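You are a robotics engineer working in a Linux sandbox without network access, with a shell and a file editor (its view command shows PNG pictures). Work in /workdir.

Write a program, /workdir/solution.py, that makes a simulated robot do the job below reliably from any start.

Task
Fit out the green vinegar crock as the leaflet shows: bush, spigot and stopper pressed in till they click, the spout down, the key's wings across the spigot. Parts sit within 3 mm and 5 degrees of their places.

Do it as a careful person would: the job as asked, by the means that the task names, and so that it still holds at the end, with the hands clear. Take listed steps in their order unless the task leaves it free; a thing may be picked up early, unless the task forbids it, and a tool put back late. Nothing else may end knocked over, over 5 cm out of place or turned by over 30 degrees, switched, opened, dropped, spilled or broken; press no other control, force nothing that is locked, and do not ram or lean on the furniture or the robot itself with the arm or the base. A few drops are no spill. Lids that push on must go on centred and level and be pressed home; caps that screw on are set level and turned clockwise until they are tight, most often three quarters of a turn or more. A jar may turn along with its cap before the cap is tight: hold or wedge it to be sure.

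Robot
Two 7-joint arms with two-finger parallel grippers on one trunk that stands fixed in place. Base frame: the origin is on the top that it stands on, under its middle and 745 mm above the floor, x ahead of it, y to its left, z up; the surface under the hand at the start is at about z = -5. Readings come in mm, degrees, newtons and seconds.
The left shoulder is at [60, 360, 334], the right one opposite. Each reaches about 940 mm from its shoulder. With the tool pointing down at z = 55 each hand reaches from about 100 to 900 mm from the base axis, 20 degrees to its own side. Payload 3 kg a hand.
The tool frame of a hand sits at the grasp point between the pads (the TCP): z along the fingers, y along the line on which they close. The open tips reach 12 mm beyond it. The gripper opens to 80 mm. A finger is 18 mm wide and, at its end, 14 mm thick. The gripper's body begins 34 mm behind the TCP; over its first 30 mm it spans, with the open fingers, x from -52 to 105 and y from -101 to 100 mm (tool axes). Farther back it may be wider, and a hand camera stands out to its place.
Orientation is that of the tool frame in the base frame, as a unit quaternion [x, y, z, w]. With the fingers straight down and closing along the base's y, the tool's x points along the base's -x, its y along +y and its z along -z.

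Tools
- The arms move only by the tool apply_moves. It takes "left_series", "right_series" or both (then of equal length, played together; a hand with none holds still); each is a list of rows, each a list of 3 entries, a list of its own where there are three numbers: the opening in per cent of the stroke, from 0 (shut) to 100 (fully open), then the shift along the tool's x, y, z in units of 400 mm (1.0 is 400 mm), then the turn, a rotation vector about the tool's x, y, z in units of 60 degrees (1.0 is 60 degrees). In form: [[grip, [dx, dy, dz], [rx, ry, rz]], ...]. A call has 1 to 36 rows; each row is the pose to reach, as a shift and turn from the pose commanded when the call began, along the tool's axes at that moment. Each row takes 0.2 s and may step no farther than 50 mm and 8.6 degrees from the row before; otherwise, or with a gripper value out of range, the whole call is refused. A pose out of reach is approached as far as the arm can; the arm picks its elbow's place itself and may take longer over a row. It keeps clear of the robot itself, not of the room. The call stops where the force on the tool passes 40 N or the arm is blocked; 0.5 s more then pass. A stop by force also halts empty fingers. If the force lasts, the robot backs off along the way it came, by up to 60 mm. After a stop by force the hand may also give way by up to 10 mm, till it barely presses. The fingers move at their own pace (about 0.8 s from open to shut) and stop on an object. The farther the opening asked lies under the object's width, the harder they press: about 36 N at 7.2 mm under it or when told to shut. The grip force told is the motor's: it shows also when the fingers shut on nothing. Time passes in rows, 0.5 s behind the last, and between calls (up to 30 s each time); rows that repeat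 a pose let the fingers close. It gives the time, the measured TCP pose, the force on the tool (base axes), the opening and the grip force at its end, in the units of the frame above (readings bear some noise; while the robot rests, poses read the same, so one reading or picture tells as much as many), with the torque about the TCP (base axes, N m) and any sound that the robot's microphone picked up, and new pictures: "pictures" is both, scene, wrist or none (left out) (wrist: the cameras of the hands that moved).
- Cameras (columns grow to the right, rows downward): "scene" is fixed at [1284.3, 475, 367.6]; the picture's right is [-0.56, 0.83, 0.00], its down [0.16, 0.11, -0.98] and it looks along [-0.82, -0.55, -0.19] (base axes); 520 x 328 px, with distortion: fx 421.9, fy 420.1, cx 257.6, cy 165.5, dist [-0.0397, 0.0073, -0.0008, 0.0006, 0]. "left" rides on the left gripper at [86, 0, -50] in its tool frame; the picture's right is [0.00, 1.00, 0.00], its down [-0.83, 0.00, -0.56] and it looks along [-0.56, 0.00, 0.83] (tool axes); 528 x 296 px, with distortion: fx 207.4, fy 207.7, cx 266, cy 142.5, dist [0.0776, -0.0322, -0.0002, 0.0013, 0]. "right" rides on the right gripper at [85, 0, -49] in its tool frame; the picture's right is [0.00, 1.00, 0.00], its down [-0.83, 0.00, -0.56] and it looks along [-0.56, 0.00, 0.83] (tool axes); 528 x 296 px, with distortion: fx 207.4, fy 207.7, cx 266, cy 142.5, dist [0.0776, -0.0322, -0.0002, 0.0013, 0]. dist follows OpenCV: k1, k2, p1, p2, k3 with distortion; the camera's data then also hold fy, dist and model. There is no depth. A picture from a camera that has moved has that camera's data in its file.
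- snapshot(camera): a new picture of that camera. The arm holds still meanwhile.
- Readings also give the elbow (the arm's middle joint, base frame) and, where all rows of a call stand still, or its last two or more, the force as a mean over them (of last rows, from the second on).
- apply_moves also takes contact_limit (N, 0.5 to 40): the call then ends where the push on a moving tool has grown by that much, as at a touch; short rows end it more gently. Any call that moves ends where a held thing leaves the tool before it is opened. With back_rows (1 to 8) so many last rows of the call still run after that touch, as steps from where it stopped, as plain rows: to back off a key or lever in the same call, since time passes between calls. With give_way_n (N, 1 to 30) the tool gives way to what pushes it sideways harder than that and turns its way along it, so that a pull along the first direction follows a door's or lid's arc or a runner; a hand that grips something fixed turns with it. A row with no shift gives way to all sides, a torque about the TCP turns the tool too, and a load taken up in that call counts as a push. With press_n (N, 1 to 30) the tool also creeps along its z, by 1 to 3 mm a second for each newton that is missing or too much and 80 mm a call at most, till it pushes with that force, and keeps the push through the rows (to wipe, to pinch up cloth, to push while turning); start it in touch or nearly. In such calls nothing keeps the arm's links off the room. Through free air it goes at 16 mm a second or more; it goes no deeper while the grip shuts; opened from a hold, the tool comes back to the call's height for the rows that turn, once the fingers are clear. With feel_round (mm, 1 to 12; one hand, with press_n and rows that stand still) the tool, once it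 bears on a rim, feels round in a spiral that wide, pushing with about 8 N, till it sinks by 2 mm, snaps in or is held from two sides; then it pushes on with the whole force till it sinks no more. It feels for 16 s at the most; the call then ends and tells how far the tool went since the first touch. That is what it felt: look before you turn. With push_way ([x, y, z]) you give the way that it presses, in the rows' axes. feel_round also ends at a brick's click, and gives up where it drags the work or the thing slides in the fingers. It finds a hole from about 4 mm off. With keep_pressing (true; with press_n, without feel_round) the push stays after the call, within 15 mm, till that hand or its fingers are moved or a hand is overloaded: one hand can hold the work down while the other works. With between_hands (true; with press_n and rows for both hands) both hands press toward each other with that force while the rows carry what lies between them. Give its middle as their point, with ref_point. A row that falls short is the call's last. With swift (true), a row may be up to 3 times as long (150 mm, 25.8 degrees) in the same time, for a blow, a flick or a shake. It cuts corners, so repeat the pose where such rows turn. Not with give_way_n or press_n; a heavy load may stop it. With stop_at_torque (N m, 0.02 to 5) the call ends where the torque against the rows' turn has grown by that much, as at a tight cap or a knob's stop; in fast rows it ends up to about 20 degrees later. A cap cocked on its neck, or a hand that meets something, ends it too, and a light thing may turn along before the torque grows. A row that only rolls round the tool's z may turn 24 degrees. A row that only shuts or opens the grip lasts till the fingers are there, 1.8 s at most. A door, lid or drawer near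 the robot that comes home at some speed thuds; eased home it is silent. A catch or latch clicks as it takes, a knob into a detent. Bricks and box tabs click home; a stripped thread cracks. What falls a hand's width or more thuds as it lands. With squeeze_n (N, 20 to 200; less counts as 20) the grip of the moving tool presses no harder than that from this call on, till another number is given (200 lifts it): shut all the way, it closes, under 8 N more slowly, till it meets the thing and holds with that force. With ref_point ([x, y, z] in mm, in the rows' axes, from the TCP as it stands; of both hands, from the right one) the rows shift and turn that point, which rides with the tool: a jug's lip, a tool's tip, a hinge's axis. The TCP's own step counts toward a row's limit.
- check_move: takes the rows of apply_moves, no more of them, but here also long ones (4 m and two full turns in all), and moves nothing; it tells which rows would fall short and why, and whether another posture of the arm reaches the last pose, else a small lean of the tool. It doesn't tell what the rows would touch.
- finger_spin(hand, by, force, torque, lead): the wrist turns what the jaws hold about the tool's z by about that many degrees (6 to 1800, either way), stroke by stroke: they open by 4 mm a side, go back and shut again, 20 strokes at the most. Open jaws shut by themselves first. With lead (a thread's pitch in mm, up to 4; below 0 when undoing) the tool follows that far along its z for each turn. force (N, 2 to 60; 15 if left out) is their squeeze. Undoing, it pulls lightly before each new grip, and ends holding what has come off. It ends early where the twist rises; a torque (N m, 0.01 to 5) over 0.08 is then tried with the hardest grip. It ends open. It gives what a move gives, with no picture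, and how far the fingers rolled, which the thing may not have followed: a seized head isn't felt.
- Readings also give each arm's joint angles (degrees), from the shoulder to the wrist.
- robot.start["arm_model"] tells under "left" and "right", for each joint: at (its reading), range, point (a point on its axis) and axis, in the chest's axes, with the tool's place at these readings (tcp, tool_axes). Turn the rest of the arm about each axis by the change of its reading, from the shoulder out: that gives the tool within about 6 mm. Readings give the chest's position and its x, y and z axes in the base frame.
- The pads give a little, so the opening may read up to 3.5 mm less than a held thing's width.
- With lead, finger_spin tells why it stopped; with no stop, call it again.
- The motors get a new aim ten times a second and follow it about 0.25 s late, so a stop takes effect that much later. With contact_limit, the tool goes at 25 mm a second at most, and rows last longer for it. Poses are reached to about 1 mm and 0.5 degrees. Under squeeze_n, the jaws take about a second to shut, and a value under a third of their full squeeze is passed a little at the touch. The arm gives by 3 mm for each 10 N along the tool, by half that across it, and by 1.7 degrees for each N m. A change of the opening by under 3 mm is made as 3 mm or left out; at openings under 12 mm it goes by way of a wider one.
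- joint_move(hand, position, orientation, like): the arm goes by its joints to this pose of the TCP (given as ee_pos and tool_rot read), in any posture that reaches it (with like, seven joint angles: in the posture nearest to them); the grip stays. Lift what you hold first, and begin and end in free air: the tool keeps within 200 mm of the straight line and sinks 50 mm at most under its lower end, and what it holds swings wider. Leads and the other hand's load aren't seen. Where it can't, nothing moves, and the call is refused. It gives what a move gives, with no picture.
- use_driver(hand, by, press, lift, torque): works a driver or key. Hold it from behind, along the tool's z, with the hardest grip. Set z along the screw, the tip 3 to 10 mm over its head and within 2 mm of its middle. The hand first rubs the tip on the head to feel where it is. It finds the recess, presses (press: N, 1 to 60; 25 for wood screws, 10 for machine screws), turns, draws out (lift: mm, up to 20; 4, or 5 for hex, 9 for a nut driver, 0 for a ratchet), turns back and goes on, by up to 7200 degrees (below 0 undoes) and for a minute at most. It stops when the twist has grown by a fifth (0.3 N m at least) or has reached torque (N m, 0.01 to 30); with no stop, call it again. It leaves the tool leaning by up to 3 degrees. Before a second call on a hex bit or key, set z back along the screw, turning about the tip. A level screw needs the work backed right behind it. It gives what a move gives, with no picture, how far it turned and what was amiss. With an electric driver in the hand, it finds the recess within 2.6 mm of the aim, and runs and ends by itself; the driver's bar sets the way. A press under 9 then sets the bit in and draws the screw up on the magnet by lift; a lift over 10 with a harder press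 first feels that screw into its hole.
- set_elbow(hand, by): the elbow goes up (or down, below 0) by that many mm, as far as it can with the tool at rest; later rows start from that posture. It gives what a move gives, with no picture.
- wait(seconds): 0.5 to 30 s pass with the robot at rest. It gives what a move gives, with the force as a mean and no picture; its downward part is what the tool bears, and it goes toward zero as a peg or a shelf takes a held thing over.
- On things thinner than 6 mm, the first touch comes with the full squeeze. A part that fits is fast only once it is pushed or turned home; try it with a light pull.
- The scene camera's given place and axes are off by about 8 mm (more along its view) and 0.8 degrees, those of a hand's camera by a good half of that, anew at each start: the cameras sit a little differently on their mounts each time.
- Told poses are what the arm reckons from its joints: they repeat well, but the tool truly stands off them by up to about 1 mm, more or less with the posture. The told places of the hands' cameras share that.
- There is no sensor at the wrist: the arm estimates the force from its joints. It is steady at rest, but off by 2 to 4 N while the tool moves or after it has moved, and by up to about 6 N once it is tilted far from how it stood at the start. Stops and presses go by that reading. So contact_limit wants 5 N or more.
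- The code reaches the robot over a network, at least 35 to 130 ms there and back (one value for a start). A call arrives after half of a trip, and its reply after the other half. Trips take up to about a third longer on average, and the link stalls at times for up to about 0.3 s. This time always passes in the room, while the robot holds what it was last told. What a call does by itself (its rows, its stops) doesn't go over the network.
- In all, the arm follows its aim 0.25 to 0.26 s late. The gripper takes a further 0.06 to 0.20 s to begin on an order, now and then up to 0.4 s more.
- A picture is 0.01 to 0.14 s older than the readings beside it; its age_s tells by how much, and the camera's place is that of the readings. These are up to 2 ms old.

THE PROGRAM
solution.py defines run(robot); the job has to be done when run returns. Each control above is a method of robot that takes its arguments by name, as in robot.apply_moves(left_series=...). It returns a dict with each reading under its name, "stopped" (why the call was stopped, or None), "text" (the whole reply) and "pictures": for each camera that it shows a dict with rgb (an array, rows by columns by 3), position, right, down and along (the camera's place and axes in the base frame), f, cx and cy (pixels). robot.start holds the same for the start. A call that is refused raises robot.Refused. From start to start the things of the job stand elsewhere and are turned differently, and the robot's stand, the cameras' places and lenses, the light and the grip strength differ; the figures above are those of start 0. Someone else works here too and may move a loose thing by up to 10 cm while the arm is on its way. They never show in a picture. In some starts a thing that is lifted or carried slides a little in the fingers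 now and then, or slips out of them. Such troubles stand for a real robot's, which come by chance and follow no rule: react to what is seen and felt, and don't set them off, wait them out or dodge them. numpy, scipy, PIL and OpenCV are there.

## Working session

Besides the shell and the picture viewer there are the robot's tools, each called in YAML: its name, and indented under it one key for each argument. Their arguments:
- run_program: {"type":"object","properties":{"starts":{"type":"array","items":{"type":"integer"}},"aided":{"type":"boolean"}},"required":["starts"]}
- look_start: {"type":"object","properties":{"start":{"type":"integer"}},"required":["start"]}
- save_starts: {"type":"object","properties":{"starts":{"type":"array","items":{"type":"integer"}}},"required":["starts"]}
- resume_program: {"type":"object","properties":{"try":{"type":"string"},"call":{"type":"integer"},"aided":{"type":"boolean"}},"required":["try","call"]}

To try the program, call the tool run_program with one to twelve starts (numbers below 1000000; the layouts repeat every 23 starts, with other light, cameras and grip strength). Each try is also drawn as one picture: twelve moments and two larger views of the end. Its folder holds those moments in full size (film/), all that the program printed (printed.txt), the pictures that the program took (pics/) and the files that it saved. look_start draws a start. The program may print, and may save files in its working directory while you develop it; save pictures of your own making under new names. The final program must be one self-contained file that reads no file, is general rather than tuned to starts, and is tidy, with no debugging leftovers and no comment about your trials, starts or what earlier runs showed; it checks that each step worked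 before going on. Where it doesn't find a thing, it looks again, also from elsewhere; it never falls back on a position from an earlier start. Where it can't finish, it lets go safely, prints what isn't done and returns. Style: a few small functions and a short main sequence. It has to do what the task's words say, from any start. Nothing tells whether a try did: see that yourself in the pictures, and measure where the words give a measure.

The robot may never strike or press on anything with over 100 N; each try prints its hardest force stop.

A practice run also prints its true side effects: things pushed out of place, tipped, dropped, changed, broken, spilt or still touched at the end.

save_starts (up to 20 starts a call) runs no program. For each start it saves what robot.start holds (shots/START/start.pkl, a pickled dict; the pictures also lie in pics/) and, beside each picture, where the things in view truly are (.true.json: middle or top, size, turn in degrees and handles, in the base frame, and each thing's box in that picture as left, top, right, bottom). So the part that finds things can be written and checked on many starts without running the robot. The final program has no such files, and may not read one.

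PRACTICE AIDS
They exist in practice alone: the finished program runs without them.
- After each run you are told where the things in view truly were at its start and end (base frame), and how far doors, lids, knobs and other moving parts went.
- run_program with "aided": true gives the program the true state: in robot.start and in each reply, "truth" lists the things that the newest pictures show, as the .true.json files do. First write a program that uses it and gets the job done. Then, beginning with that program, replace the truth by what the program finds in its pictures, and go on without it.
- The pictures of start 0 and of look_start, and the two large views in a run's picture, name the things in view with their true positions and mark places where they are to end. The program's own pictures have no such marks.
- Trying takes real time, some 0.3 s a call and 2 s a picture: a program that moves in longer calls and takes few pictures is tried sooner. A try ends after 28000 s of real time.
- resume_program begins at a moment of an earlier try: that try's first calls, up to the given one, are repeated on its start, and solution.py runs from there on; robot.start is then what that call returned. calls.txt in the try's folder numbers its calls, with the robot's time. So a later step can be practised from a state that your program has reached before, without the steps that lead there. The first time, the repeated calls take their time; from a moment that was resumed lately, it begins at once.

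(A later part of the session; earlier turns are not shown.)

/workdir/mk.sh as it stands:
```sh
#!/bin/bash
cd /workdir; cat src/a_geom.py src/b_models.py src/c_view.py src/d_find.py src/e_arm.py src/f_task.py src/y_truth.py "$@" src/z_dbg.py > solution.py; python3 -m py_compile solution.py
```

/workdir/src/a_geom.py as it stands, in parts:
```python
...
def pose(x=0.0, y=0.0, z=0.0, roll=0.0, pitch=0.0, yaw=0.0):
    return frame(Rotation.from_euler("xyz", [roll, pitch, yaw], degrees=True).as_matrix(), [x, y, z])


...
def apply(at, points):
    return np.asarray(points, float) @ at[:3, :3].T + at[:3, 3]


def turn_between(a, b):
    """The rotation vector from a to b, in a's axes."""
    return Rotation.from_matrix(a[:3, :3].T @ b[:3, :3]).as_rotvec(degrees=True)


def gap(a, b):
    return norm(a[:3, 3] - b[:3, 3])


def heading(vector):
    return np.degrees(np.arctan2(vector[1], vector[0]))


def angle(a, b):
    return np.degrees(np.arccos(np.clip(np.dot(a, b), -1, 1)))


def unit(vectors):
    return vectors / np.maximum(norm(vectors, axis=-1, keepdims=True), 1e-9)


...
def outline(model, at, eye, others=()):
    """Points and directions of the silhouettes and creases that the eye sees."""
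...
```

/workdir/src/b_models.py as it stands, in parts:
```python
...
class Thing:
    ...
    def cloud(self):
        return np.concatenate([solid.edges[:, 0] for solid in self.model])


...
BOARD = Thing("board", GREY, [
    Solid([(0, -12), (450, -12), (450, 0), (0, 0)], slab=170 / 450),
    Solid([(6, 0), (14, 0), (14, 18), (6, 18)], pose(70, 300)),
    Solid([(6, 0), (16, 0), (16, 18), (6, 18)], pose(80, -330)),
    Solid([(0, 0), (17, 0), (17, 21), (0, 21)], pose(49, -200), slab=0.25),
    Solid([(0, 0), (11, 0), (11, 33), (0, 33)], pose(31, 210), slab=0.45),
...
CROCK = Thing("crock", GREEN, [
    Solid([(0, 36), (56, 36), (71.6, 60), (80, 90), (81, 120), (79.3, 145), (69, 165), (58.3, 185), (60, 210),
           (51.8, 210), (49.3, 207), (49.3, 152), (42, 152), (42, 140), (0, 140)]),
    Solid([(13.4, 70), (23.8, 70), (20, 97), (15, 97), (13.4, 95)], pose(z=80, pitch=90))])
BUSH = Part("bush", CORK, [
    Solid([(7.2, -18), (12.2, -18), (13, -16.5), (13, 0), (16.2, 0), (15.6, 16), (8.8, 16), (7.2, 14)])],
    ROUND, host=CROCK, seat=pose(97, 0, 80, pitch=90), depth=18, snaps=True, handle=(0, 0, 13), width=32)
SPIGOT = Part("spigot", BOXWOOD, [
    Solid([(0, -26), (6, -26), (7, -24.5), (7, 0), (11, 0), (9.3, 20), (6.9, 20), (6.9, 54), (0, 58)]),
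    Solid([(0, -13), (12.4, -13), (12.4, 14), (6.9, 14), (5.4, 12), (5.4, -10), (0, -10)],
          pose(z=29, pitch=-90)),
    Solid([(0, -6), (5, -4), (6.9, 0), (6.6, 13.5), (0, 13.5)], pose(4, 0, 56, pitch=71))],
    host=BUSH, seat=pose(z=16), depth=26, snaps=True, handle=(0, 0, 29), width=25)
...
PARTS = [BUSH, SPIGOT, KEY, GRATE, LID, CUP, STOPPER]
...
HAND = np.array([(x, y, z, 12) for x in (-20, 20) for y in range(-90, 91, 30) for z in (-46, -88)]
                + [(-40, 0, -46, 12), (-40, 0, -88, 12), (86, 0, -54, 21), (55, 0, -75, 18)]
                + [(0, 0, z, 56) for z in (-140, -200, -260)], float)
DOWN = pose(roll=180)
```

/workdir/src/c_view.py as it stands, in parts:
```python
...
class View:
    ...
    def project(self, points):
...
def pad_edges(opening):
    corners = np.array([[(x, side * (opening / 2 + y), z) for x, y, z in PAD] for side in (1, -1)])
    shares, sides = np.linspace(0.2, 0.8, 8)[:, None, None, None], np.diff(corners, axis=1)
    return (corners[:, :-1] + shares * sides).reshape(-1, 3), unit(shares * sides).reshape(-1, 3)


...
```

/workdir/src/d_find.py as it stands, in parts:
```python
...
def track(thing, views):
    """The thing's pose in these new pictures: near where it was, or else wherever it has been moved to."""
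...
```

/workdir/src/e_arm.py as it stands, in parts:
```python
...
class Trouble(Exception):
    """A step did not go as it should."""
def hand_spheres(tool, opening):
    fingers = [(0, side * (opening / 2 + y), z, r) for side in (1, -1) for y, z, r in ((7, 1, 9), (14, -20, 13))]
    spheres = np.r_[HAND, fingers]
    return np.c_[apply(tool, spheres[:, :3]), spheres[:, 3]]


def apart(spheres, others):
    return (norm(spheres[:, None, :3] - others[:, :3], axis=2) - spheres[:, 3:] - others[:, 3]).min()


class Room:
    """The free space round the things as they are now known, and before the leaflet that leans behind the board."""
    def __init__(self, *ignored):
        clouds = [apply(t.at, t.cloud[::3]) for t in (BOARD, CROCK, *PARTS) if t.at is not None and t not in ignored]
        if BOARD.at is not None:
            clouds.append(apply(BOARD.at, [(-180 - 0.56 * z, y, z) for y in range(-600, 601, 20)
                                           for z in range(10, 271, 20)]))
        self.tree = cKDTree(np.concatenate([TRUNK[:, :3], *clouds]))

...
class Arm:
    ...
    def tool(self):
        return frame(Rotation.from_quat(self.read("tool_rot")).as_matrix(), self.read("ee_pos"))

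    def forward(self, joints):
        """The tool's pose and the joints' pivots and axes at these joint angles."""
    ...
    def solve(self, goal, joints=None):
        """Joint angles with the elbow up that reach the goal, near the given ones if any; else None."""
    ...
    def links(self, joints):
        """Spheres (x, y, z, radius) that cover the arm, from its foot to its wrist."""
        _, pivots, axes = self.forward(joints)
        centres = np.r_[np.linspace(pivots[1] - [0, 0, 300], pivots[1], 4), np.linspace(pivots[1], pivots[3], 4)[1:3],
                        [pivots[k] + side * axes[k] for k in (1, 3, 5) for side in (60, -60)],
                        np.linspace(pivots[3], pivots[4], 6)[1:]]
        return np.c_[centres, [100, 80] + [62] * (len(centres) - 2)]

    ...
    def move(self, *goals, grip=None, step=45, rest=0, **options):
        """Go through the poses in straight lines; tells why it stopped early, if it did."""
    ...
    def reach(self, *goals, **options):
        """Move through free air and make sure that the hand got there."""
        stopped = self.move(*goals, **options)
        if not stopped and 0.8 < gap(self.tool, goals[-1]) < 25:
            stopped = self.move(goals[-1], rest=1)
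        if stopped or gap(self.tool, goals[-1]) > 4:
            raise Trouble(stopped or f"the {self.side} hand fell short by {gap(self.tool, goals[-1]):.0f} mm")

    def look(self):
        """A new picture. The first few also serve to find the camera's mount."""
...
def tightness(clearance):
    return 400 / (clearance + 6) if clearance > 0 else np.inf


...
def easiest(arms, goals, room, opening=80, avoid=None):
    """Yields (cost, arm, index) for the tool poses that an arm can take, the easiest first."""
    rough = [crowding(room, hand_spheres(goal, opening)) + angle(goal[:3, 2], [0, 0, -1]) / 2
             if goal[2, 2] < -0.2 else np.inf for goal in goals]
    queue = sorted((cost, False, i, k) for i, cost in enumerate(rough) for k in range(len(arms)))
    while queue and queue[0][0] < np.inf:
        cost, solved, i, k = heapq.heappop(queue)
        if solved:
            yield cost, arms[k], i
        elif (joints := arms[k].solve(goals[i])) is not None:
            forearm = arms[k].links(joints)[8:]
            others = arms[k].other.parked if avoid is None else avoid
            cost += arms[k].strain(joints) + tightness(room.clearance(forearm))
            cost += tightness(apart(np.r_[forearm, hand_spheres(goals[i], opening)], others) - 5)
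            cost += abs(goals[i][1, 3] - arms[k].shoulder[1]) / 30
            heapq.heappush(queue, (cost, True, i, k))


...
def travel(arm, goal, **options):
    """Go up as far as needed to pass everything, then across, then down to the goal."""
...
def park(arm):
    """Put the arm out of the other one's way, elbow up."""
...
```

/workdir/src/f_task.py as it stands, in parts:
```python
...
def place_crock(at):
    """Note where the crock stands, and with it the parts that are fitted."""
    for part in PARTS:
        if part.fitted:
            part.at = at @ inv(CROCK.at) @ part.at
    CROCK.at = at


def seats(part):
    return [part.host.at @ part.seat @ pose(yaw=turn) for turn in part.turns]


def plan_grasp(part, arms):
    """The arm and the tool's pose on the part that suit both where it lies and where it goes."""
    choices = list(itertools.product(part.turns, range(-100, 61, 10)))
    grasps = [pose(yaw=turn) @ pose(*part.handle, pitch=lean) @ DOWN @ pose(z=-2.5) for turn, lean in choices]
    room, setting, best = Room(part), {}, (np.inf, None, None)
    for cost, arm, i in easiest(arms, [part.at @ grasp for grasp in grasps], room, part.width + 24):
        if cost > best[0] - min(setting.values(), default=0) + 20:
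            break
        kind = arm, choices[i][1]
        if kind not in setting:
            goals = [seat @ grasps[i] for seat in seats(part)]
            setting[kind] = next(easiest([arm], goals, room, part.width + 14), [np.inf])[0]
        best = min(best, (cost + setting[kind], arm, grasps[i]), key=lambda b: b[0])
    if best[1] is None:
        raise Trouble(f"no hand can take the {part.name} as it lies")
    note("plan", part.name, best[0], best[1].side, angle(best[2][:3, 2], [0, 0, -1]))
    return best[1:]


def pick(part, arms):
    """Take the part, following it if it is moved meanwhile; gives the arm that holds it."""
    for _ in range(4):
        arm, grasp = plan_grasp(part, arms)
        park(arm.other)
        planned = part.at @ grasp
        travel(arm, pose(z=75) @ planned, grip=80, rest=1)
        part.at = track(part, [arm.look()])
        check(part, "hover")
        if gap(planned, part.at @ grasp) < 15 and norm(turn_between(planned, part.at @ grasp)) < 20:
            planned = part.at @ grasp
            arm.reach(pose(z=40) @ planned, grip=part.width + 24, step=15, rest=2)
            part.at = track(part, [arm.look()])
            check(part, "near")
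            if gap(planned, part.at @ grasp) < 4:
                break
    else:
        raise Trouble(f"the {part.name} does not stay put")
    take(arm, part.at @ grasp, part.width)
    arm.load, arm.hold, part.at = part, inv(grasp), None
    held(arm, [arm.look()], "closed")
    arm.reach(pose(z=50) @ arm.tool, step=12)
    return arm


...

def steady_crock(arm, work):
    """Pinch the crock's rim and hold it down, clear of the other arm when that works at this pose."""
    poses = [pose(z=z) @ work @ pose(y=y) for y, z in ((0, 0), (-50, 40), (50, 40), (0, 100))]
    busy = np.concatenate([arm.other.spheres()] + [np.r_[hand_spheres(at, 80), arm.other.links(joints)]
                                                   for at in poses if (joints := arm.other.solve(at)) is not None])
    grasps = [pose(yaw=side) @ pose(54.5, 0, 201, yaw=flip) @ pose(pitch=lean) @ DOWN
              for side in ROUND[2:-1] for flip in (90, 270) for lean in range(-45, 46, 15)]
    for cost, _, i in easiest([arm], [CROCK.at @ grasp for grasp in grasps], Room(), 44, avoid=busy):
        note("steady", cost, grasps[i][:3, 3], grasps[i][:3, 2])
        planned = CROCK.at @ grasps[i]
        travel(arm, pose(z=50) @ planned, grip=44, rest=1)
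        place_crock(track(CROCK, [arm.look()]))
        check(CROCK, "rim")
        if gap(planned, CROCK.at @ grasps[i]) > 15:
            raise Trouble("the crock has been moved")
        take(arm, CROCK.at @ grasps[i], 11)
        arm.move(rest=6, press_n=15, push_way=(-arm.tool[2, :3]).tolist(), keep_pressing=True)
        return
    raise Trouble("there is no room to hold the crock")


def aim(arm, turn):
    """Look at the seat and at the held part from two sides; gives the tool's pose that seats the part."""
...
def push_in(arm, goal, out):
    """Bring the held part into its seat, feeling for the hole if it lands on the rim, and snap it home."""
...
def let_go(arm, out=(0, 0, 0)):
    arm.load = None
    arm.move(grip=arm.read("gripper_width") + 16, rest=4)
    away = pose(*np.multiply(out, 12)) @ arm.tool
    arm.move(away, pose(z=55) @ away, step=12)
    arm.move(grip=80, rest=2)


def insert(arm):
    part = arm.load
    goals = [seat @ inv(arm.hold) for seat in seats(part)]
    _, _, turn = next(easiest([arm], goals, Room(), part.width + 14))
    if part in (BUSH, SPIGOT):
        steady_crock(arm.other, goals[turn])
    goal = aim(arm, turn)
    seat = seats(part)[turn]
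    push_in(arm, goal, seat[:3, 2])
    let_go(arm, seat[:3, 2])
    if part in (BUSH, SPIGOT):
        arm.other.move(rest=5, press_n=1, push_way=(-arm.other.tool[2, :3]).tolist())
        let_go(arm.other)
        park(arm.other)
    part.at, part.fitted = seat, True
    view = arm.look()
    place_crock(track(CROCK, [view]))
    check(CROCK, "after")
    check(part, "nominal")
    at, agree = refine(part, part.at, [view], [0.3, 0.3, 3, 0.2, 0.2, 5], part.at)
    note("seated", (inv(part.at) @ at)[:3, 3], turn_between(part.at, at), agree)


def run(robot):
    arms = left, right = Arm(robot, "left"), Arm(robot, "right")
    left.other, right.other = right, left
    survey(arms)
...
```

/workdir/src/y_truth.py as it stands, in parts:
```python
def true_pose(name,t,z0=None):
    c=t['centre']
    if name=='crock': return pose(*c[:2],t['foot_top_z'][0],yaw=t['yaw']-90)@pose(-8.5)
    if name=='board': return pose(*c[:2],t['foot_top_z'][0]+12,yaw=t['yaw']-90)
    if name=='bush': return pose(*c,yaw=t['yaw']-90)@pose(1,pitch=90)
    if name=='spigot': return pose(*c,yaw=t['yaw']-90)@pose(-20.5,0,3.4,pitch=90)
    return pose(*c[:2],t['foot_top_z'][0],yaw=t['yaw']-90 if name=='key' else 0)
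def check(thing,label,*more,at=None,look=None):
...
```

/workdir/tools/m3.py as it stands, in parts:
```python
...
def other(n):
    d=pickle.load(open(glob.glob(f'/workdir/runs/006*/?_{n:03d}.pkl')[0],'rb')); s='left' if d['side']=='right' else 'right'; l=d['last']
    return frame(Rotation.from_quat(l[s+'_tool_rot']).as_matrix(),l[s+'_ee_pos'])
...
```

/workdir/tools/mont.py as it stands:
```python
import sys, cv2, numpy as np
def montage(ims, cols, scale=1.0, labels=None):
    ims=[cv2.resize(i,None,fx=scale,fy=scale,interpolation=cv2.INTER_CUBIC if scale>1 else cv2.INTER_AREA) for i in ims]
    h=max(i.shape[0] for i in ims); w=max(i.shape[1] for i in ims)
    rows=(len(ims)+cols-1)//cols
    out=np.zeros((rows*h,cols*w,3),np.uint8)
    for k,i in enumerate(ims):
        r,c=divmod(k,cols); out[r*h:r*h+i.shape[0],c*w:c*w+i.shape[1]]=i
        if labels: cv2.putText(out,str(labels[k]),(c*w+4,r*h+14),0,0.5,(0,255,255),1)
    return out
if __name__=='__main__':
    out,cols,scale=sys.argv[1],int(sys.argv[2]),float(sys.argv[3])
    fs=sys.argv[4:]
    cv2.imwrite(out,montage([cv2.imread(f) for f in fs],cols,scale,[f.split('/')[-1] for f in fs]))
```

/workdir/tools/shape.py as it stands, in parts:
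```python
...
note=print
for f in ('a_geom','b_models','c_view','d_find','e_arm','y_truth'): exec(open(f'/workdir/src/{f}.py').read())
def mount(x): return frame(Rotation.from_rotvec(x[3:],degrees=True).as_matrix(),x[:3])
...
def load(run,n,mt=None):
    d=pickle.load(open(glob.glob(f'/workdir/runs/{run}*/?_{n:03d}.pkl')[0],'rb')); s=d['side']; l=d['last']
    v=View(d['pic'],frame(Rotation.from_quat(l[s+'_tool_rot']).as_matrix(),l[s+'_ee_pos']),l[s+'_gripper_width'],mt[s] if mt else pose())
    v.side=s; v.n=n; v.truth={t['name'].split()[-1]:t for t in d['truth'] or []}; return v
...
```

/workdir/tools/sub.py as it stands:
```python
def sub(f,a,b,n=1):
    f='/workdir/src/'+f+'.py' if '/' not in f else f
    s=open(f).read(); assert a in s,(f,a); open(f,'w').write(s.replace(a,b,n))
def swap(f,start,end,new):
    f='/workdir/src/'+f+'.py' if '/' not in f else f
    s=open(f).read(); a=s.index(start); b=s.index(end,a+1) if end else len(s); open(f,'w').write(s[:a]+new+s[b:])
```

```bash
cd /workdir && sed -n '/^45 /,$p' runs/011*/log.txt | grep -v '^#' | cut -c1-200; cat > tools/off.py <<'E'
import sys; sys.path.insert(0,'/workdir/tools')
from shape import *
import shape
class R:
    def __init__(s,n): s.start=pickle.load(open(f'/workdir/shots/{n}/start.pkl','rb'))
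def mkarms(n):
    r=R(n); l,rr=Arm(r,'left'),Arm(r,'right'); l.other,rr.other=rr,l; return l,rr
E
python3 - <<'E'
import sys; sys.path.insert(0,'/workdir/tools')
from off import *
l,r=mkarms(3)
import re
L=[x for x in open('/workdir/runs/011_start3/log.txt') if 'q=' in x]
q={}
for x in L: q[x.split()[2]]=np.array(eval(re.search(r'q=(\[.*?\])',x).group(1)),float)
S={a.side:np.r_[hand_spheres(a.forward(q[a.side])[0],80),a.links(q[a.side])] for a in (l,r)}
D=norm(S['left'][:,None,:3]-S['right'][:,:3],axis=2)-S['left'][:,3:]-S['right'][:,3]
print(len(HAND))
for k in np.argsort(D,axis=None)[:6]:
    i,j=np.unravel_index(k,D.shape); print(i,j,D[i,j].round(),S['left'][i].round(),S['right'][j].round())
for a in (l,r): print(a.forward(q[a.side])[1].round())
E
```

```text
45 snapshot right {'camera': 'right'} 
46 apply_moves right {'contact_limit': 7} t=110.9 p=[572.7, -63.1, 87.4] F=[-0.5, -0.8, -1.5] w=30.9/41.3 q=[14, 51, 25, 81, -25, 89, -122] heard: snap | stopped in row 9 (right hand): the force on th
47 apply_moves right {'press_n': 2, 'push_way': [-0.94, 0.0, 0.34]} t=112.7 p=[572.7, -63.1, 87.5] F=[2.5, -1.2, -0.3] w=30.9/41.3 q=[14, 51, 25, 81, -25, 89, -122] 
48 apply_moves right {} t=115.0 p=[572.6, -63.3, 87.6] F=[1.7, 0.5, -1.2] w=47.1/0.1 q=[14, 50, 25, 82, -25, 88, -121] 
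49 apply_moves right {} t=117.1 p=[584.7, -64.6, 142.5] F=[1.1, -1.0, -0.2] w=47.1/0.1 q=[14, 47, 26, 79, -24, 94, -123] 
50 apply_moves right {} t=118.5 p=[584.6, -64.6, 142.6] F=[1.1, -1.0, -0.2] w=80.1/0.0 q=[14, 47, 26, 79, -24, 94, -123] 
51 apply_moves left {'press_n': 1, 'push_way': [0.49, 0.01, 0.87]} t=120.2 p=[465.2, 4.4, 206.3] F=[1.2, 2.0, 1.3] w=11.7/40.9 q=[-19, 9, 59, 138, -67, 24, 91] 
52 apply_moves left {} t=121.8 p=[465.3, 4.3, 207.2] F=[2.0, 0.9, -0.3] w=27.8/0.0 q=[-19, 9, 60, 138, -66, 25, 90] 
53 apply_moves left {} t=123.6 p=[465.8, 4.5, 262.2] F=[0.7, 1.0, -0.8] w=27.8/0.1 q=[-19, -6, 61, 141, -34, 21, 65] 
54 apply_moves left {} t=125.0 p=[465.8, 4.4, 262.1] F=[0.8, 1.0, -0.6] w=80.1/0.1 q=[-19, -6, 61, 141, -34, 21, 66] 
55 apply_moves left {} t=125.9 p=[465.3, 4.0, 292.5] F=[0.7, 0.8, -1.6] w=80.1/0.1 q=[-12, -12, 55, 141, -22, 23, 55] left hand out of reach, approached as far as the arm can: row 1 (row 1: the arm wo
35
1 53 14.0 [423. -85. 379.  12.] [ 496. -116.  416.   62.]
0 53 20.0 [444. -87. 343.  12.] [ 496. -116.  416.   62.]
28 49 23.0 [473.  -1. 354.  12.] [568.  20. 361.  62.]
3 53 25.0 [427. -55. 379.  12.] [ 496. -116.  416.   62.]
1 52 28.0 [423. -85. 379.  12.] [ 439. -163.  442.   62.]
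2 53 31.0 [448. -58. 343.  12.] [ 496. -116.  416.   62.]
[[ 60. 360. 334.]
 [ 60. 360. 334.]
 [ -4. 346. 643.]
 [ 55. 290. 653.]
 [325.  91. 448.]
 [325.  91. 448.]
 [412.   7. 380.]]
[[  60. -360.  334.]
 [  60. -360.  334.]
 [ 284. -304.  550.]
 [ 325. -257.  495.]
 [ 610.  -22.  363.]
 [ 610.  -22.  363.]
 [ 621.  -18.  225.]]
```

View /workdir/runs/011_start3/film.png

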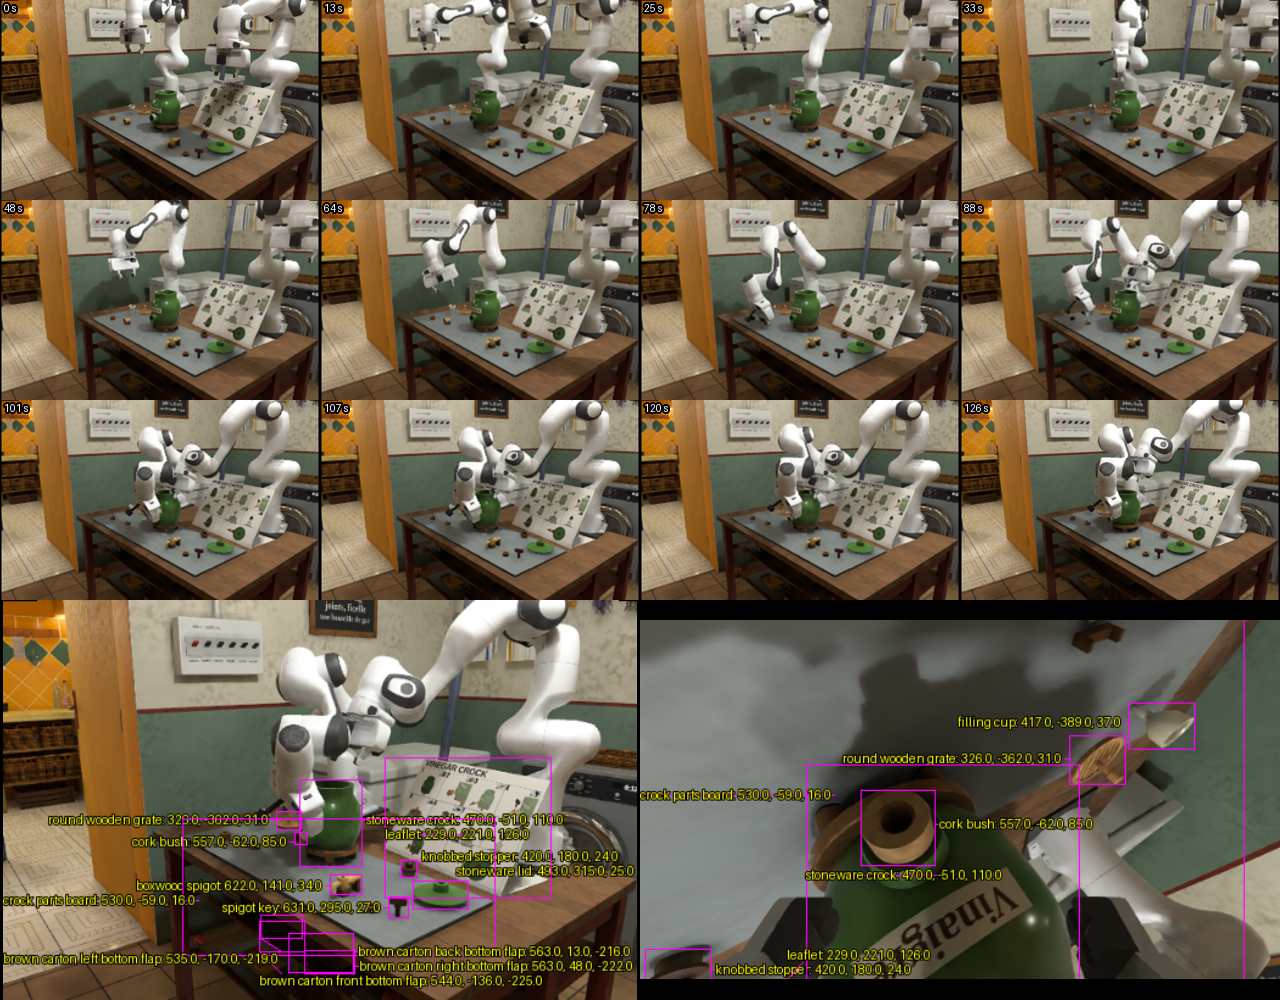

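```bash
cd /workdir && python3 - <<'E'
import sys; sys.path.insert(0,'tools')
from sub import *
sub('e_arm','t.cloud[::3]','t.cloud')
sub('e_arm','''            cost += tightness(apart(np.r_[forearm, hand_spheres(goals[i], opening)], others) - 5)''','''            cost += tightness((apart(np.r_[forearm, hand_spheres(goals[i], opening)], others) - 20) / 4)''')
swap('f_task','def plan_grasp','def pick','''def plan_seating(part, arm, grasp):
    """The cost, the turn of the part in its seat and, if it is pushed in sideways, the other hand's pose on the rim."""
    goals, room, best = [seat @ grasp for seat in seats(part)], Room(part), (np.inf, None, None)
    rims = [pose(yaw=side) @ pose(28, 0, 235, pitch=lean) @ pose(yaw=flip) @ DOWN
            for side in ROUND for lean in (20, 35, 50, 60) for flip in (0, 180)]
    for cost, _, turn in itertools.islice(easiest([arm], goals, room, part.width + 14), 3):
        if part not in (BUSH, SPIGOT):
            return cost, turn, None
        poses = [pose(z=z) @ goals[turn] @ pose(y=y) for y, z in ((0, 0), (-50, 40), (50, 40))]
        busy = np.concatenate([np.r_[hand_spheres(at, 80), arm.links(joints)]
                               for at in poses if (joints := arm.solve(at)) is not None])
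        for more, _, i in itertools.islice(easiest([arm.other], [CROCK.at @ rim for rim in rims], room, avoid=busy), 1):
            best = min(best, (cost + more, turn, rims[i]), key=lambda b: b[0])
    return best


def plan_grasp(part, arms):
    """The arm and the tool's pose on the part that suit both where it lies and where it goes."""
    choices = list(itertools.product(part.turns, range(-100, 61, 10)))
    grasps = [pose(yaw=turn) @ pose(*part.handle, pitch=lean) @ DOWN @ pose(z=-2.5) for turn, lean in choices]
    seating, best = {}, (np.inf, None, None)
    for cost, arm, i in easiest(arms, [part.at @ grasp for grasp in grasps], Room(part), part.width + 24):
        if cost > best[0] - min((c for c in seating.values() if c < np.inf), default=0) + 40:
            break
        kind = arm, choices[i][1]
        if kind not in seating:
            seating[kind] = plan_seating(part, arm, grasps[i])[0]
        best = min(best, (cost + seating[kind], arm, grasps[i]), key=lambda b: b[0])
    if best[1] is None:
        raise Trouble(f"no hand can take the {part.name} as it lies")
    note("plan", part.name, best[0], best[1].side, angle(best[2][:3, 2], [0, 0, -1]))
    return best[1:]


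''')
swap('f_task','def steady_crock','def aim','''def press_down(arm, force, **options):
    """Push straight down; the arm gives twice as much along the tool as across it."""
    arm.move(rest=8, press_n=force, push_way=unit(arm.tool[2, :3] * [-1, -1, -2]).tolist(), **options)


def steady_crock(arm, rim):
    """Hold the crock down with both fingertips on its rim."""
    planned = CROCK.at @ rim
    travel(arm, pose(z=50) @ planned, grip=80, rest=1)
    place_crock(track(CROCK, [arm.look()]))
    check(CROCK, "rim")
    if gap(planned, CROCK.at @ rim) > 15:
        raise Trouble("the crock has been moved")
    arm.reach(pose(z=5) @ CROCK.at @ rim, step=12)
    arm.move(pose(z=-20) @ CROCK.at @ rim, step=2, contact_limit=6)
    note("rim touch", (inv(CROCK.at) @ arm.tool)[:3, 3])
    if gap(arm.tool, pose(z=-10) @ CROCK.at @ rim) > 7:
        raise Trouble("the fingers did not land on the crock's rim")
    press_down(arm, 28, keep_pressing=True)


''')
swap('f_task','def insert','    part.at, part.fitted','''def insert(arm):
    part = arm.load
    _, turn, rim = plan_seating(part, arm, inv(arm.hold))
    if turn is None:
        raise Trouble(f"the hands have no room to fit the {part.name}")
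    if rim is not None:
        steady_crock(arm.other, rim)
    goal = aim(arm, turn)
    seat = seats(part)[turn]
    push_in(arm, goal, seat[:3, 2])
    let_go(arm, seat[:3, 2])
''')
sub('f_task','''turn_between(part.at, at), agree)
''','''turn_between(part.at, at), agree)
    if rim is not None:
        park(arm)
        press_down(arm.other, 1)
        arm.other.move(pose(z=50) @ arm.other.tool, step=12)
''')
E
sed -i "s/for f in ('a_geom','b_models','c_view','d_find','e_arm','y_truth')/for f in ('a_geom','b_models','c_view','d_find','e_arm','f_task','y_truth')/" tools/shape.py
cat >> tools/off.py <<'E'
def truths(n):
    T={}
    for f in glob.glob(f'/workdir/shots/{n}/pics/*.true.json'):
        for t in json.load(open(f))['things']:
            k=t['name'].split()[-1]
            if k=='board' and 'crock' not in t['name']: continue
            if t['name'] in ('spigot key','round wooden grate','stoneware lid','filling cup','cork bush','boxwood spigot','knobbed stopper','stoneware crock','leaflet','crock parts board'): T[k]=t
    return T
def setup(n):
    T=truths(n)
    for t in (CROCK,*PARTS): t.at=true_pose(t.name,T[t.name]) if t.name in T else None; t.fitted=False
    BOARD.at=true_pose('board',T['board']) if 'board' in T else CROCK.at@pose(69)
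    return T
E
cat > tools/plan.py <<'E'
import sys; sys.path.insert(0,'/workdir/tools')
from off import *
import time, multiprocessing as mp
def one(n):
    shape.note=lambda *a:None
    arms=mkarms(n); setup(n); out=f'{n:2d} yaw{heading(CROCK.at[:3,0]):4.0f}'; t0=time.time()
    for p in PARTS:
        if p.at is None: out+=f' | {p.name[:2]} ?'
        else:
          try:
            arm,g=plan_grasp(p,arms); c,turn,rim=plan_seating(p,arm,g); goal=seats(p)[turn]@g
            out+=f' | {p.name[:2]} {arm.side[0]} {angle((p.at@g)[:3,2],[0,0,-1]):.0f}/{angle(goal[:3,2],[0,0,-1]):.0f} c{c:.0f}'
            if rim is not None:
                o=arm.other; h=CROCK.at@rim
                out+=f' rim{heading(rim[:3,3]):.0f},{angle(rim[:3,2],[0,0,-1]):.0f},{"U" if rim[2,0]>0 else "D"} ap{apart(np.r_[hand_spheres(goal,80),arm.links(arm.solve(goal))],np.r_[hand_spheres(h,80),o.links(o.solve(h))]):.0f}'
          except Trouble as e: out+=f' | {p.name[:2]} NONE'
        p.at=seats(p)[0]; p.fitted=True
    return out+f' {time.time()-t0:.0f}s'
if __name__=='__main__':
    with mp.Pool() as P:
        for s in P.imap(one,[int(a) for a in sys.argv[1:]] or range(23)): print(s)
E
nproc; OMP_NUM_THREADS=1 python3 tools/plan.py
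```

```text
2
 0 yaw  -9 | bu r 50/56 c140 rim150,20,D ap107 | sp r 20/20 c131 rim150,20,D ap46 | ke l 0/0 c60 | gr r 10/10 c57 | li l 0/0 c38 | cu r 0/0 c28 | st l 10/10 c50 13s
 1 yaw  -7 | bu NONE | sp l 20/20 c148 rim-150,35,D ap54 | ke l 0/0 c56 | gr r 0/0 c49 | li l 0/0 c34 | cu r 0/0 c31 | st l 10/10 c47 8s
 2 yaw -12 | bu NONE | sp l 20/20 c155 rim-150,35,D ap49 | ke l 0/0 c59 | gr r 30/30 c91 | li l 0/0 c36 | cu r 0/0 c30 | st l 20/20 c54 8s
 3 yaw  -7 | bu r 50/56 c142 rim150,20,D ap106 | sp l 20/20 c155 rim-150,35,D ap56 | ke l 0/0 c58 | gr r 20/20 c83 | li l 0/0 c36 | cu r 0/0 c30 | st l 10/10 c48 12s
 4 yaw -48 | bu r 50/56 c147 rim120,20,D ap107 | sp r 20/20 c128 rim150,20,D ap61 | ke l 40/40 c63 | gr r 10/10 c62 | li l 0/0 c30 | cu l 0/0 c28 | st l 10/10 c43 16s
 5 yaw -51 | bu r 30/41 c150 rim150,20,D ap86 | sp r 20/20 c123 rim150,20,D ap62 | ke l 0/0 c62 | gr ? | li l 10/10 c37 | cu r 30/30 c51 | st l 20/20 c49 15s
 6 yaw -46 | bu r 50/56 c150 rim120,20,D ap107 | sp r 20/20 c130 rim150,20,D ap61 | ke l 0/0 c58 | gr r 10/10 c63 | li l 0/0 c30 | cu l 30/30 c43 | st l 0/0 c37 18s
 7 yaw -34 | bu r 50/56 c149 rim-120,20,U ap63 | sp r 10/10 c156 rim150,50,D ap60 | ke l 0/0 c56 | gr r 30/30 c96 | li l 0/0 c31 | cu l 0/0 c29 | st l 0/0 c38 17s
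 8 yaw -43 | bu r 50/56 c150 rim120,20,D ap107 | sp r 20/20 c132 rim150,20,D ap57 | ke l 10/10 c53 | gr l 10/10 c54 | li l 10/10 c36 | cu r 40/40 c56 | st l 30/30 c55 16s
 9 yaw -14 | bu r 20/36 c185 rim150,20,D ap55 | sp l 20/20 c153 rim-150,35,D ap55 | ke l 10/10 c56 | gr r 0/0 c48 | li l 0/0 c37 | cu r 40/40 c50 | st l 0/0 c45 13s
10 yaw  -2 | bu r 50/56 c148 rim120,20,D ap66 | sp r 20/20 c141 rim150,35,D ap49 | ke r 0/0 c48 | gr r 0/0 c45 | li r 0/0 c27 | cu r 0/0 c23 | st l 10/10 c57 16s
11 yaw -45 | bu r 50/56 c145 rim120,20,D ap107 | sp r 20/20 c124 rim150,20,D ap58 | ke l 0/0 c57 | gr l 10/10 c54 | li l 0/0 c31 | cu l 0/0 c29 | st l 0/0 c38 12s
12 yaw -12 | bu r 50/56 c142 rim150,20,D ap129 | sp l 20/20 c147 rim-150,35,D ap57 | ke l 0/0 c59 | gr r 0/0 c49 | li l 0/0 c36 | cu r 0/0 c31 | st r 10/10 c45 12s
13 yaw  -8 | bu r 50/56 c143 rim180,20,D ap87 | sp l 20/20 c141 rim-150,35,D ap50 | ke l 0/0 c54 | gr r 0/0 c52 | li l 0/0 c32 | cu r 20/20 c43 | st l 10/10 c44 11s
14 yaw  -1 | bu r 50/56 c149 rim120,20,D ap64 | sp r 20/20 c143 rim150,35,D ap48 | ke r 0/0 c48 | gr r 10/10 c49 | li r 0/0 c28 | cu r 0/0 c23 | st r 10/10 c38 16s
15 yaw -15 | bu r 50/56 c140 rim150,20,D ap129 | sp l 20/20 c159 rim-150,35,D ap38 | ke l 0/0 c58 | gr r 10/10 c60 | li l 0/0 c34 | cu r 0/0 c31 | st l 10/10 c47 12s
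16 yaw -38 | bu r 50/56 c159 rim-120,20,U ap86 | sp r 10/10 c160 rim120,35,D ap52 | ke l 0/0 c56 | gr r 20/20 c75 | li l 0/0 c37 | cu l 0/0 c32 | st l 20/20 c48 19s
17 yaw  -4 | bu r 50/56 c149 rim120,20,D ap69 | sp r 20/20 c138 rim150,35,D ap52 | ke r 0/0 c48 | gr r 0/0 c49 | li r 0/0 c30 | cu r 10/10 c29 | st r 10/10 c38 16s
18 yaw -12 | bu r 50/56 c142 rim150,20,D ap82 | sp r 20/20 c132 rim180,35,D ap66 | ke r 10/10 c45 | gr r 10/10 c51 | li l 0/0 c44 | cu r 0/0 c28 | st r 30/30 c51 14s
19 yaw -49 | bu r 50/56 c144 rim150,20,D ap129 | sp r 20/20 c123 rim150,20,D ap59 | ke l 0/0 c60 | gr NONE | li l 0/0 c31 | cu r 50/50 c61 | st l 30/30 c55 16s
20 yaw -49 | bu r 50/56 c146 rim120,20,D ap107 | sp r 20/20 c127 rim150,20,D ap62 | ke l 20/20 c56 | gr l 0/0 c47 | li l 0/0 c30 | cu r 40/40 c57 | st l 10/10 c43 17s
21 yaw -46 | bu r 50/56 c146 rim120,20,D ap107 | sp r 20/20 c127 rim150,20,D ap58 | ke l 10/10 c54 | gr l 10/10 c55 | li l 0/0 c31 | cu r 40/40 c56 | st l 30/30 c54 17s
22 yaw -13 | bu r 50/56 c142 rim150,20,D ap129 | sp r 20/20 c128 rim180,20,D ap48 | ke l 0/0 c61 | gr r 0/0 c48 | li l 0/0 c38 | cu r 0/0 c30 | st l 0/0 c46 13s
```

```bash
cd /workdir && python3 - <<'E'
import sys; sys.path.insert(0,'tools')
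from sub import *
sub('e_arm','[100, 80] + [62]','[80, 70] + [62]')
sub('f_task','range(-100, 61, 10)','range(-100, 61, 5)')
sub('e_arm','''            forearm = arms[k].links(joints)[8:]
            others = arms[k].other.parked if avoid is None else avoid
''','''            forearm = arms[k].links(joints)[8:]
            others = np.r_[arms[k].links(joints)[:3], arms[k].other.parked if avoid is None else avoid]
''')
E
OMP_NUM_THREADS=1 python3 tools/plan.py 1 2 3 9 19 5; ./mk.sh
```

```text
 1 yaw  -7 | bu NONE | sp l 15/15 c152 rim-150,35,D ap40 | ke l 0/0 c58 | gr r 0/0 c50 | li l 5/5 c37 | cu r 0/0 c32 | st l 5/5 c44 14s
 2 yaw -12 | bu NONE | sp l 15/15 c156 rim-150,35,D ap40 | ke l 0/0 c60 | gr r 25/25 c77 | li l 0/0 c36 | cu r 0/0 c31 | st l 5/5 c46 14s
 3 yaw  -7 | bu r 25/38 c161 rim150,20,D ap70 | sp l 15/15 c154 rim-150,35,D ap40 | ke l 5/5 c57 | gr r 20/20 c84 | li l 0/0 c36 | cu r 0/0 c31 | st l 10/10 c48 22s
 9 yaw -14 | bu r 25/38 c163 rim150,20,D ap72 | sp l 20/20 c155 rim-150,35,D ap55 | ke l 15/15 c56 | gr r 0/0 c50 | li l 0/0 c37 | cu r 45/45 c55 | st l 0/0 c45 23s
19 yaw -49 | bu r 50/56 c146 rim150,20,D ap129 | sp r 20/20 c125 rim150,20,D ap59 | ke l 0/0 c60 | gr l 15/15 c61 | li l 0/0 c32 | cu l 10/10 c35 | st l 25/25 c53 32s
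 5 yaw -51 | bu r 25/38 c164 rim-150,20,D ap71 | sp r 20/20 c124 rim150,20,D ap62 | ke l 5/5 c58 | gr ? | li l 10/10 c38 | cu r 25/25 c48 | st l 20/20 c50 28s
```

run_program:
  starts: [0]
  aided: true

```text
start 0: the program ran to its end; ended at 105 s after 43 calls; force stops 1, the hardest at 52 N; side effects: crock is still touched; crock bush is still touched; picture: runs/012_start0/film.png
truly, at the start (base frame, mm): spigot key middle [576.0, 303.0, 29.0], turned 93.0 degrees; round wooden grate middle [306.0, -332.0, 33.0], turned 91.0 degrees; stoneware lid middle [466.0, 279.0, 27.0], turned -28.0 degrees; filling cup middle [474.0, -417.0, 39.0], turned -120.0 degrees; cork bush middle [518.0, -313.0, 29.0], turned 81.0 degrees; boxwood spigot middle [591.0, 90.0, 35.0], turned 81.0 degrees; knobbed stopper middle [367.0, 80.0, 25.0], turned 140.0 degrees; stoneware crock middle [433.0, -98.0, 112.0], turned 81.0 degrees; leaflet middle [223.0, 199.0, 127.0], turned 78.0 degrees
truly, at the end (base frame, mm): spigot key middle [576.0, 303.0, 29.0], turned 93.0 degrees; round wooden grate middle [306.0, -332.0, 33.0], turned 91.0 degrees; stoneware lid middle [466.0, 279.0, 27.0], turned -28.0 degrees; filling cup middle [474.0, -417.0, 39.0], turned -120.0 degrees; cork bush middle [526.0, -103.0, 121.0], turned 65.0 degrees; boxwood spigot middle [591.0, 90.0, 35.0], turned 81.0 degrees; knobbed stopper middle [367.0, 80.0, 25.0], turned 140.0 degrees; stoneware crock middle [430.0, -95.0, 112.0], turned 84.0 degrees; crock parts board middle [493.0, -107.0, 17.0], turned 81.0 degrees; brown carton back bottom flap middle [528.0, -37.0, -215.0], turned to 0.0 degrees (shut 90.0, open 0.0); brown carton front bottom flap middle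 [505.0, -185.0, -224.0], turned to 0.0 degrees (shut 90.0, open 0.0); brown carton left bottom flap middle [496.0, -219.0, -217.0], turned to 0.0 degrees (shut 90.0, open 0.0); leaflet middle [223.0, 199.0, 127.0], turned 78.0 degrees
truly, parts that move: brown carton left bottom flap turns from 90 (shut) to 0 (open) degrees: 0 at the start, 0 to 0 on the way, 0 at the end; brown carton front bottom flap turns from 90 (shut) to 0 (open) degrees: 0 at the start, 0 to 0 on the way, 0 at the end; brown carton back bottom flap turns from 90 (shut) to 0 (open) degrees: 0 at the start, 0 to 0 on the way, 0 at the end
Traceback (most recent call last):
  File "solution.py", line 931, in run
    try: _run(_spy)
         ~~~~^^^^^^
  File "solution.py", line 882, in run
    insert(pick(part, arms))
    ~~~~~~^^^^^^^^^^^^^^^^^^
  File "solution.py", line 861, in insert
    push_in(arm, goal, seat[:3, 2])
    ~~~~~~~^^^^^^^^^^^^^^^^^^^^^^^^
  File "solution.py", line 828, in push_in
    arm.reach(pose(*out * (part.depth + 6)) @ goal, step=12, rest=1)
    ~~~~~~~~~^^^^^^^^^^^^^^^^^^^^^^^^^^^^^^^^^^^^^^^^^^^^^^^^^^^^^^^
  File "solution.py", line 575, in reach
    raise Trouble(stopped or f"the {self.side} hand fell short by {gap(self.tool, goals[-1]):.0f} mm")
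<run_path>.Trouble: stopped in row 6 (right hand): the force on the tool passed its limit at 52 N (the readings are from after the stop); the commanded pose is now the measured one
```

```bash
cd /workdir && ./lg 012 | sed -n '/=====/,$p'
```

```text
# ===== bush
# plan bush 213.95 right 45.0
# travel right 1 73.81
# mount [-4.45 6.69 -9.43 -0. -0. -0.35] 0.64
# track bush 0.87 0.79
# hover bush err [ 0.6 -3.2 -2.7] yaw 0.4 tilt 90
# track bush 0.84 0.85
# near bush err [ 0.7 -3.1 -2.7] yaw 0.4 tilt 90
# held closed [-1.3 -0.19 1.31] [-0.06 -0.29 0.06] 0.58
# in hand bush err [ 0.8 -0.6 -2.3] yaw 1.1 tilt 91
# travel left 1 65.17
# mount [-0.86 5.18 10.58 0. 0. 0.3 ] 0.89
# track crock 0.74 0.27
# crock 1.34
# rim crock err [-2.7 0.8 0.5] yaw 3.2 tilt 90
34 left {'contact_limit': 6} t=88.9 p=[400.1, -80.1, 231.8] F=[0.5, -0.5, 0.1] w=80.0/0.1 q=[7, 5, 44, 137, -23, 21, 35] stopped in row 11 (left hand): TOUCH
# rim touch [-24.24 13.92 224.32]
# travel right 2 32.56
# held aim [-1.11 -0.09 1.48] [-0.06 -0.26 0.06] 0.53
# held aim [-1.43 -0.8 1.72] [ 0.14 0.03 -0.14] 0.52
# in hand bush err [ 1.1 0.7 -2. ] yaw 1.2 tilt 91
# track crock 0.75 0.2
# crock 0.91
# aim crock err [-60. 147.5 0.5] yaw -57.2 tilt 90
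43 right {} t=105.3 p=[533.5, -107.2, 122.0] F=[-3.5, 1.0, 0.2] w=30.6/36.4 q=[-53, 75, 73, 117, -27, 58, 47] stops so far: 1, the hardest at 52 N | stopped in row 6 (right hand): the force on the tool passed its limit at 52 N (the readings are from after the 
```

```bash
cd /workdir && sed -n '1,/=====/p' runs/012*/log.txt | grep '^#' | head -12; grep -v '^#' runs/012*/log.txt | grep right | grep q= | sed -E 's/F=.*q=/q=/' | cut -c1-150 | tail -18; ls runs/012*/*.pkl | xargs -n1 basename | tr '\n' ' '; cat > tools/m7.py <<'E'
from off import *
T=setup(0)
mt={'right':mount(np.array([-4.45,6.69,-9.43,0,0,-.35])),'left':mount(np.array([-0.86,5.18,10.58,0,0,.3]))}
ims=[];L=[]
for f in sorted(glob.glob('/workdir/runs/012*/*.pkl'),key=lambda f:f[-7:]):
    n=int(f[-7:-4]); v=load('012',n,mt)
    if n<12: continue
    im=cv2.resize(v.lens['rgb'][:,:,::-1],None,fx=1,fy=1)
    im=cv2.resize(im,None,fx=1.2,fy=1.2)
    for t in (CROCK,BUSH):
        at=true_pose(t.name,v.truth[t.name]) if t.name in v.truth else t.at
        p,a=outline(t.model,at,v.eye)
        for q in v.project(apply(at,p)): cv2.circle(im,tuple(int(x) for x in np.round(((q.clip(-999,999)+.5)*1.2-.5)*8)),5,(255,0,255),-1,cv2.LINE_AA,3)
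    for q in v.project(apply(v.tool,pad_edges(v.opening)[0])): cv2.circle(im,tuple(int(x) for x in np.round(((q+.5)*1.2-.5)*8)),5,(0,255,255),-1,cv2.LINE_AA,3)
    ims.append(im);L.append(str(n))
cv2.imwrite('/workdir/v/a.png',montage(ims,2,1,L))
E
cd tools; python3 m7.py
```

```text
# mount [-0.81  5.31 10.57  0.    0.    0.29] 0.92
# mount [-4.37  6.61 -9.44 -0.   -0.   -0.25] 0.64
# board 0.45
# crock 1.54
# travel right 1 189.52
# travel left 1 199.48
# mount [-0.84  5.31 10.55  0.    0.    0.28] 0.91
# travel left 1 195.1
# travel right 1 77.39
# mount [-4.48  6.63 -9.45 -0.   -0.   -0.33] 0.64
# track crock 0.61 0.7
# CHECK close crock err [-1.4  4.3 -2.7] yaw 1.0 tilt 90 0.69
8 joint_move right {'hand': 'right', 'position': [439.9, -576.16, 430.0], 'like': [-34.8, -22.31, 4.44, 127.36, 1.74, 74.89, -31.15], 'orientation': [
14 apply_moves right {} t=31.7 p=[466.3, -114.8, 303.2] q=[10, -12, 22, 136, 1, 54, -111] 
15 apply_moves right {} t=32.7 p=[466.8, -115.5, 301.2] q=[9, -12, 22, 136, 1, 53, -111] 
17 apply_moves right {} t=41.2 p=[464.9, -338.8, 279.3] q=[-18, -14, 15, 140, 18, 68, 7] 
18 apply_moves right {} t=44.0 p=[448.7, -382.0, 277.7] q=[-27, -15, 15, 141, 22, 72, 36] 
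20 apply_moves right {} t=63.6 p=[531.4, -318.9, 102.8] q=[-15, 35, 19, 107, -2, 84, 14] 
21 apply_moves right {} t=64.5 p=[530.7, -318.0, 103.1] q=[-15, 35, 19, 107, -2, 84, 14] 
23 apply_moves right {} t=67.0 p=[533.3, -319.0, 68.6] q=[-16, 40, 19, 105, -3, 82, 15] 
24 apply_moves right {} t=68.0 p=[534.2, -318.6, 67.6] q=[-16, 40, 19, 105, -3, 81, 15] 
26 apply_moves right {'contact_limit': 8} t=71.4 p=[534.4, -317.9, 28.4] q=[-15, 45, 18, 104, -4, 78, 15] 
27 apply_moves right {'squeeze_n': 60} t=73.4 p=[534.4, -318.0, 28.5] q=[-15, 45, 18, 104, -4, 78, 15] 
29 apply_moves right {} t=75.0 p=[534.4, -318.2, 77.9] q=[-16, 39, 19, 105, -2, 82, 15] 
36 apply_moves right {} t=93.7 p=[562.0, -111.4, 124.7] q=[-12, 44, 31, 97, 17, 80, 3] 
37 apply_moves right {} t=94.8 p=[566.2, -67.8, 149.5] q=[-8, 45, 32, 93, 19, 81, 7] 
39 apply_moves right {} t=96.7 p=[556.8, -155.1, 98.4] q=[-14, 44, 29, 100, 16, 79, -1] 
41 apply_moves right {} t=97.9 p=[562.6, -111.6, 124.1] q=[-11, 44, 30, 96, 18, 80, 3] 
42 apply_moves right {} t=98.8 p=[561.7, -110.8, 124.5] q=[-11, 44, 30, 97, 18, 80, 3] 
43 apply_moves right {} t=105.3 p=[533.5, -107.2, 122.0] q=[-53, 75, 73, 117, -27, 58, 47] stops so far: 1, the hardest at 52 N | stopped in row 6 (ri
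l_003.pkl l_010.pkl l_032.pkl r_005.pkl r_016.pkl r_019.pkl r_022.pkl r_025.pkl r_028.pkl r_038.pkl r_040.pkl 
```

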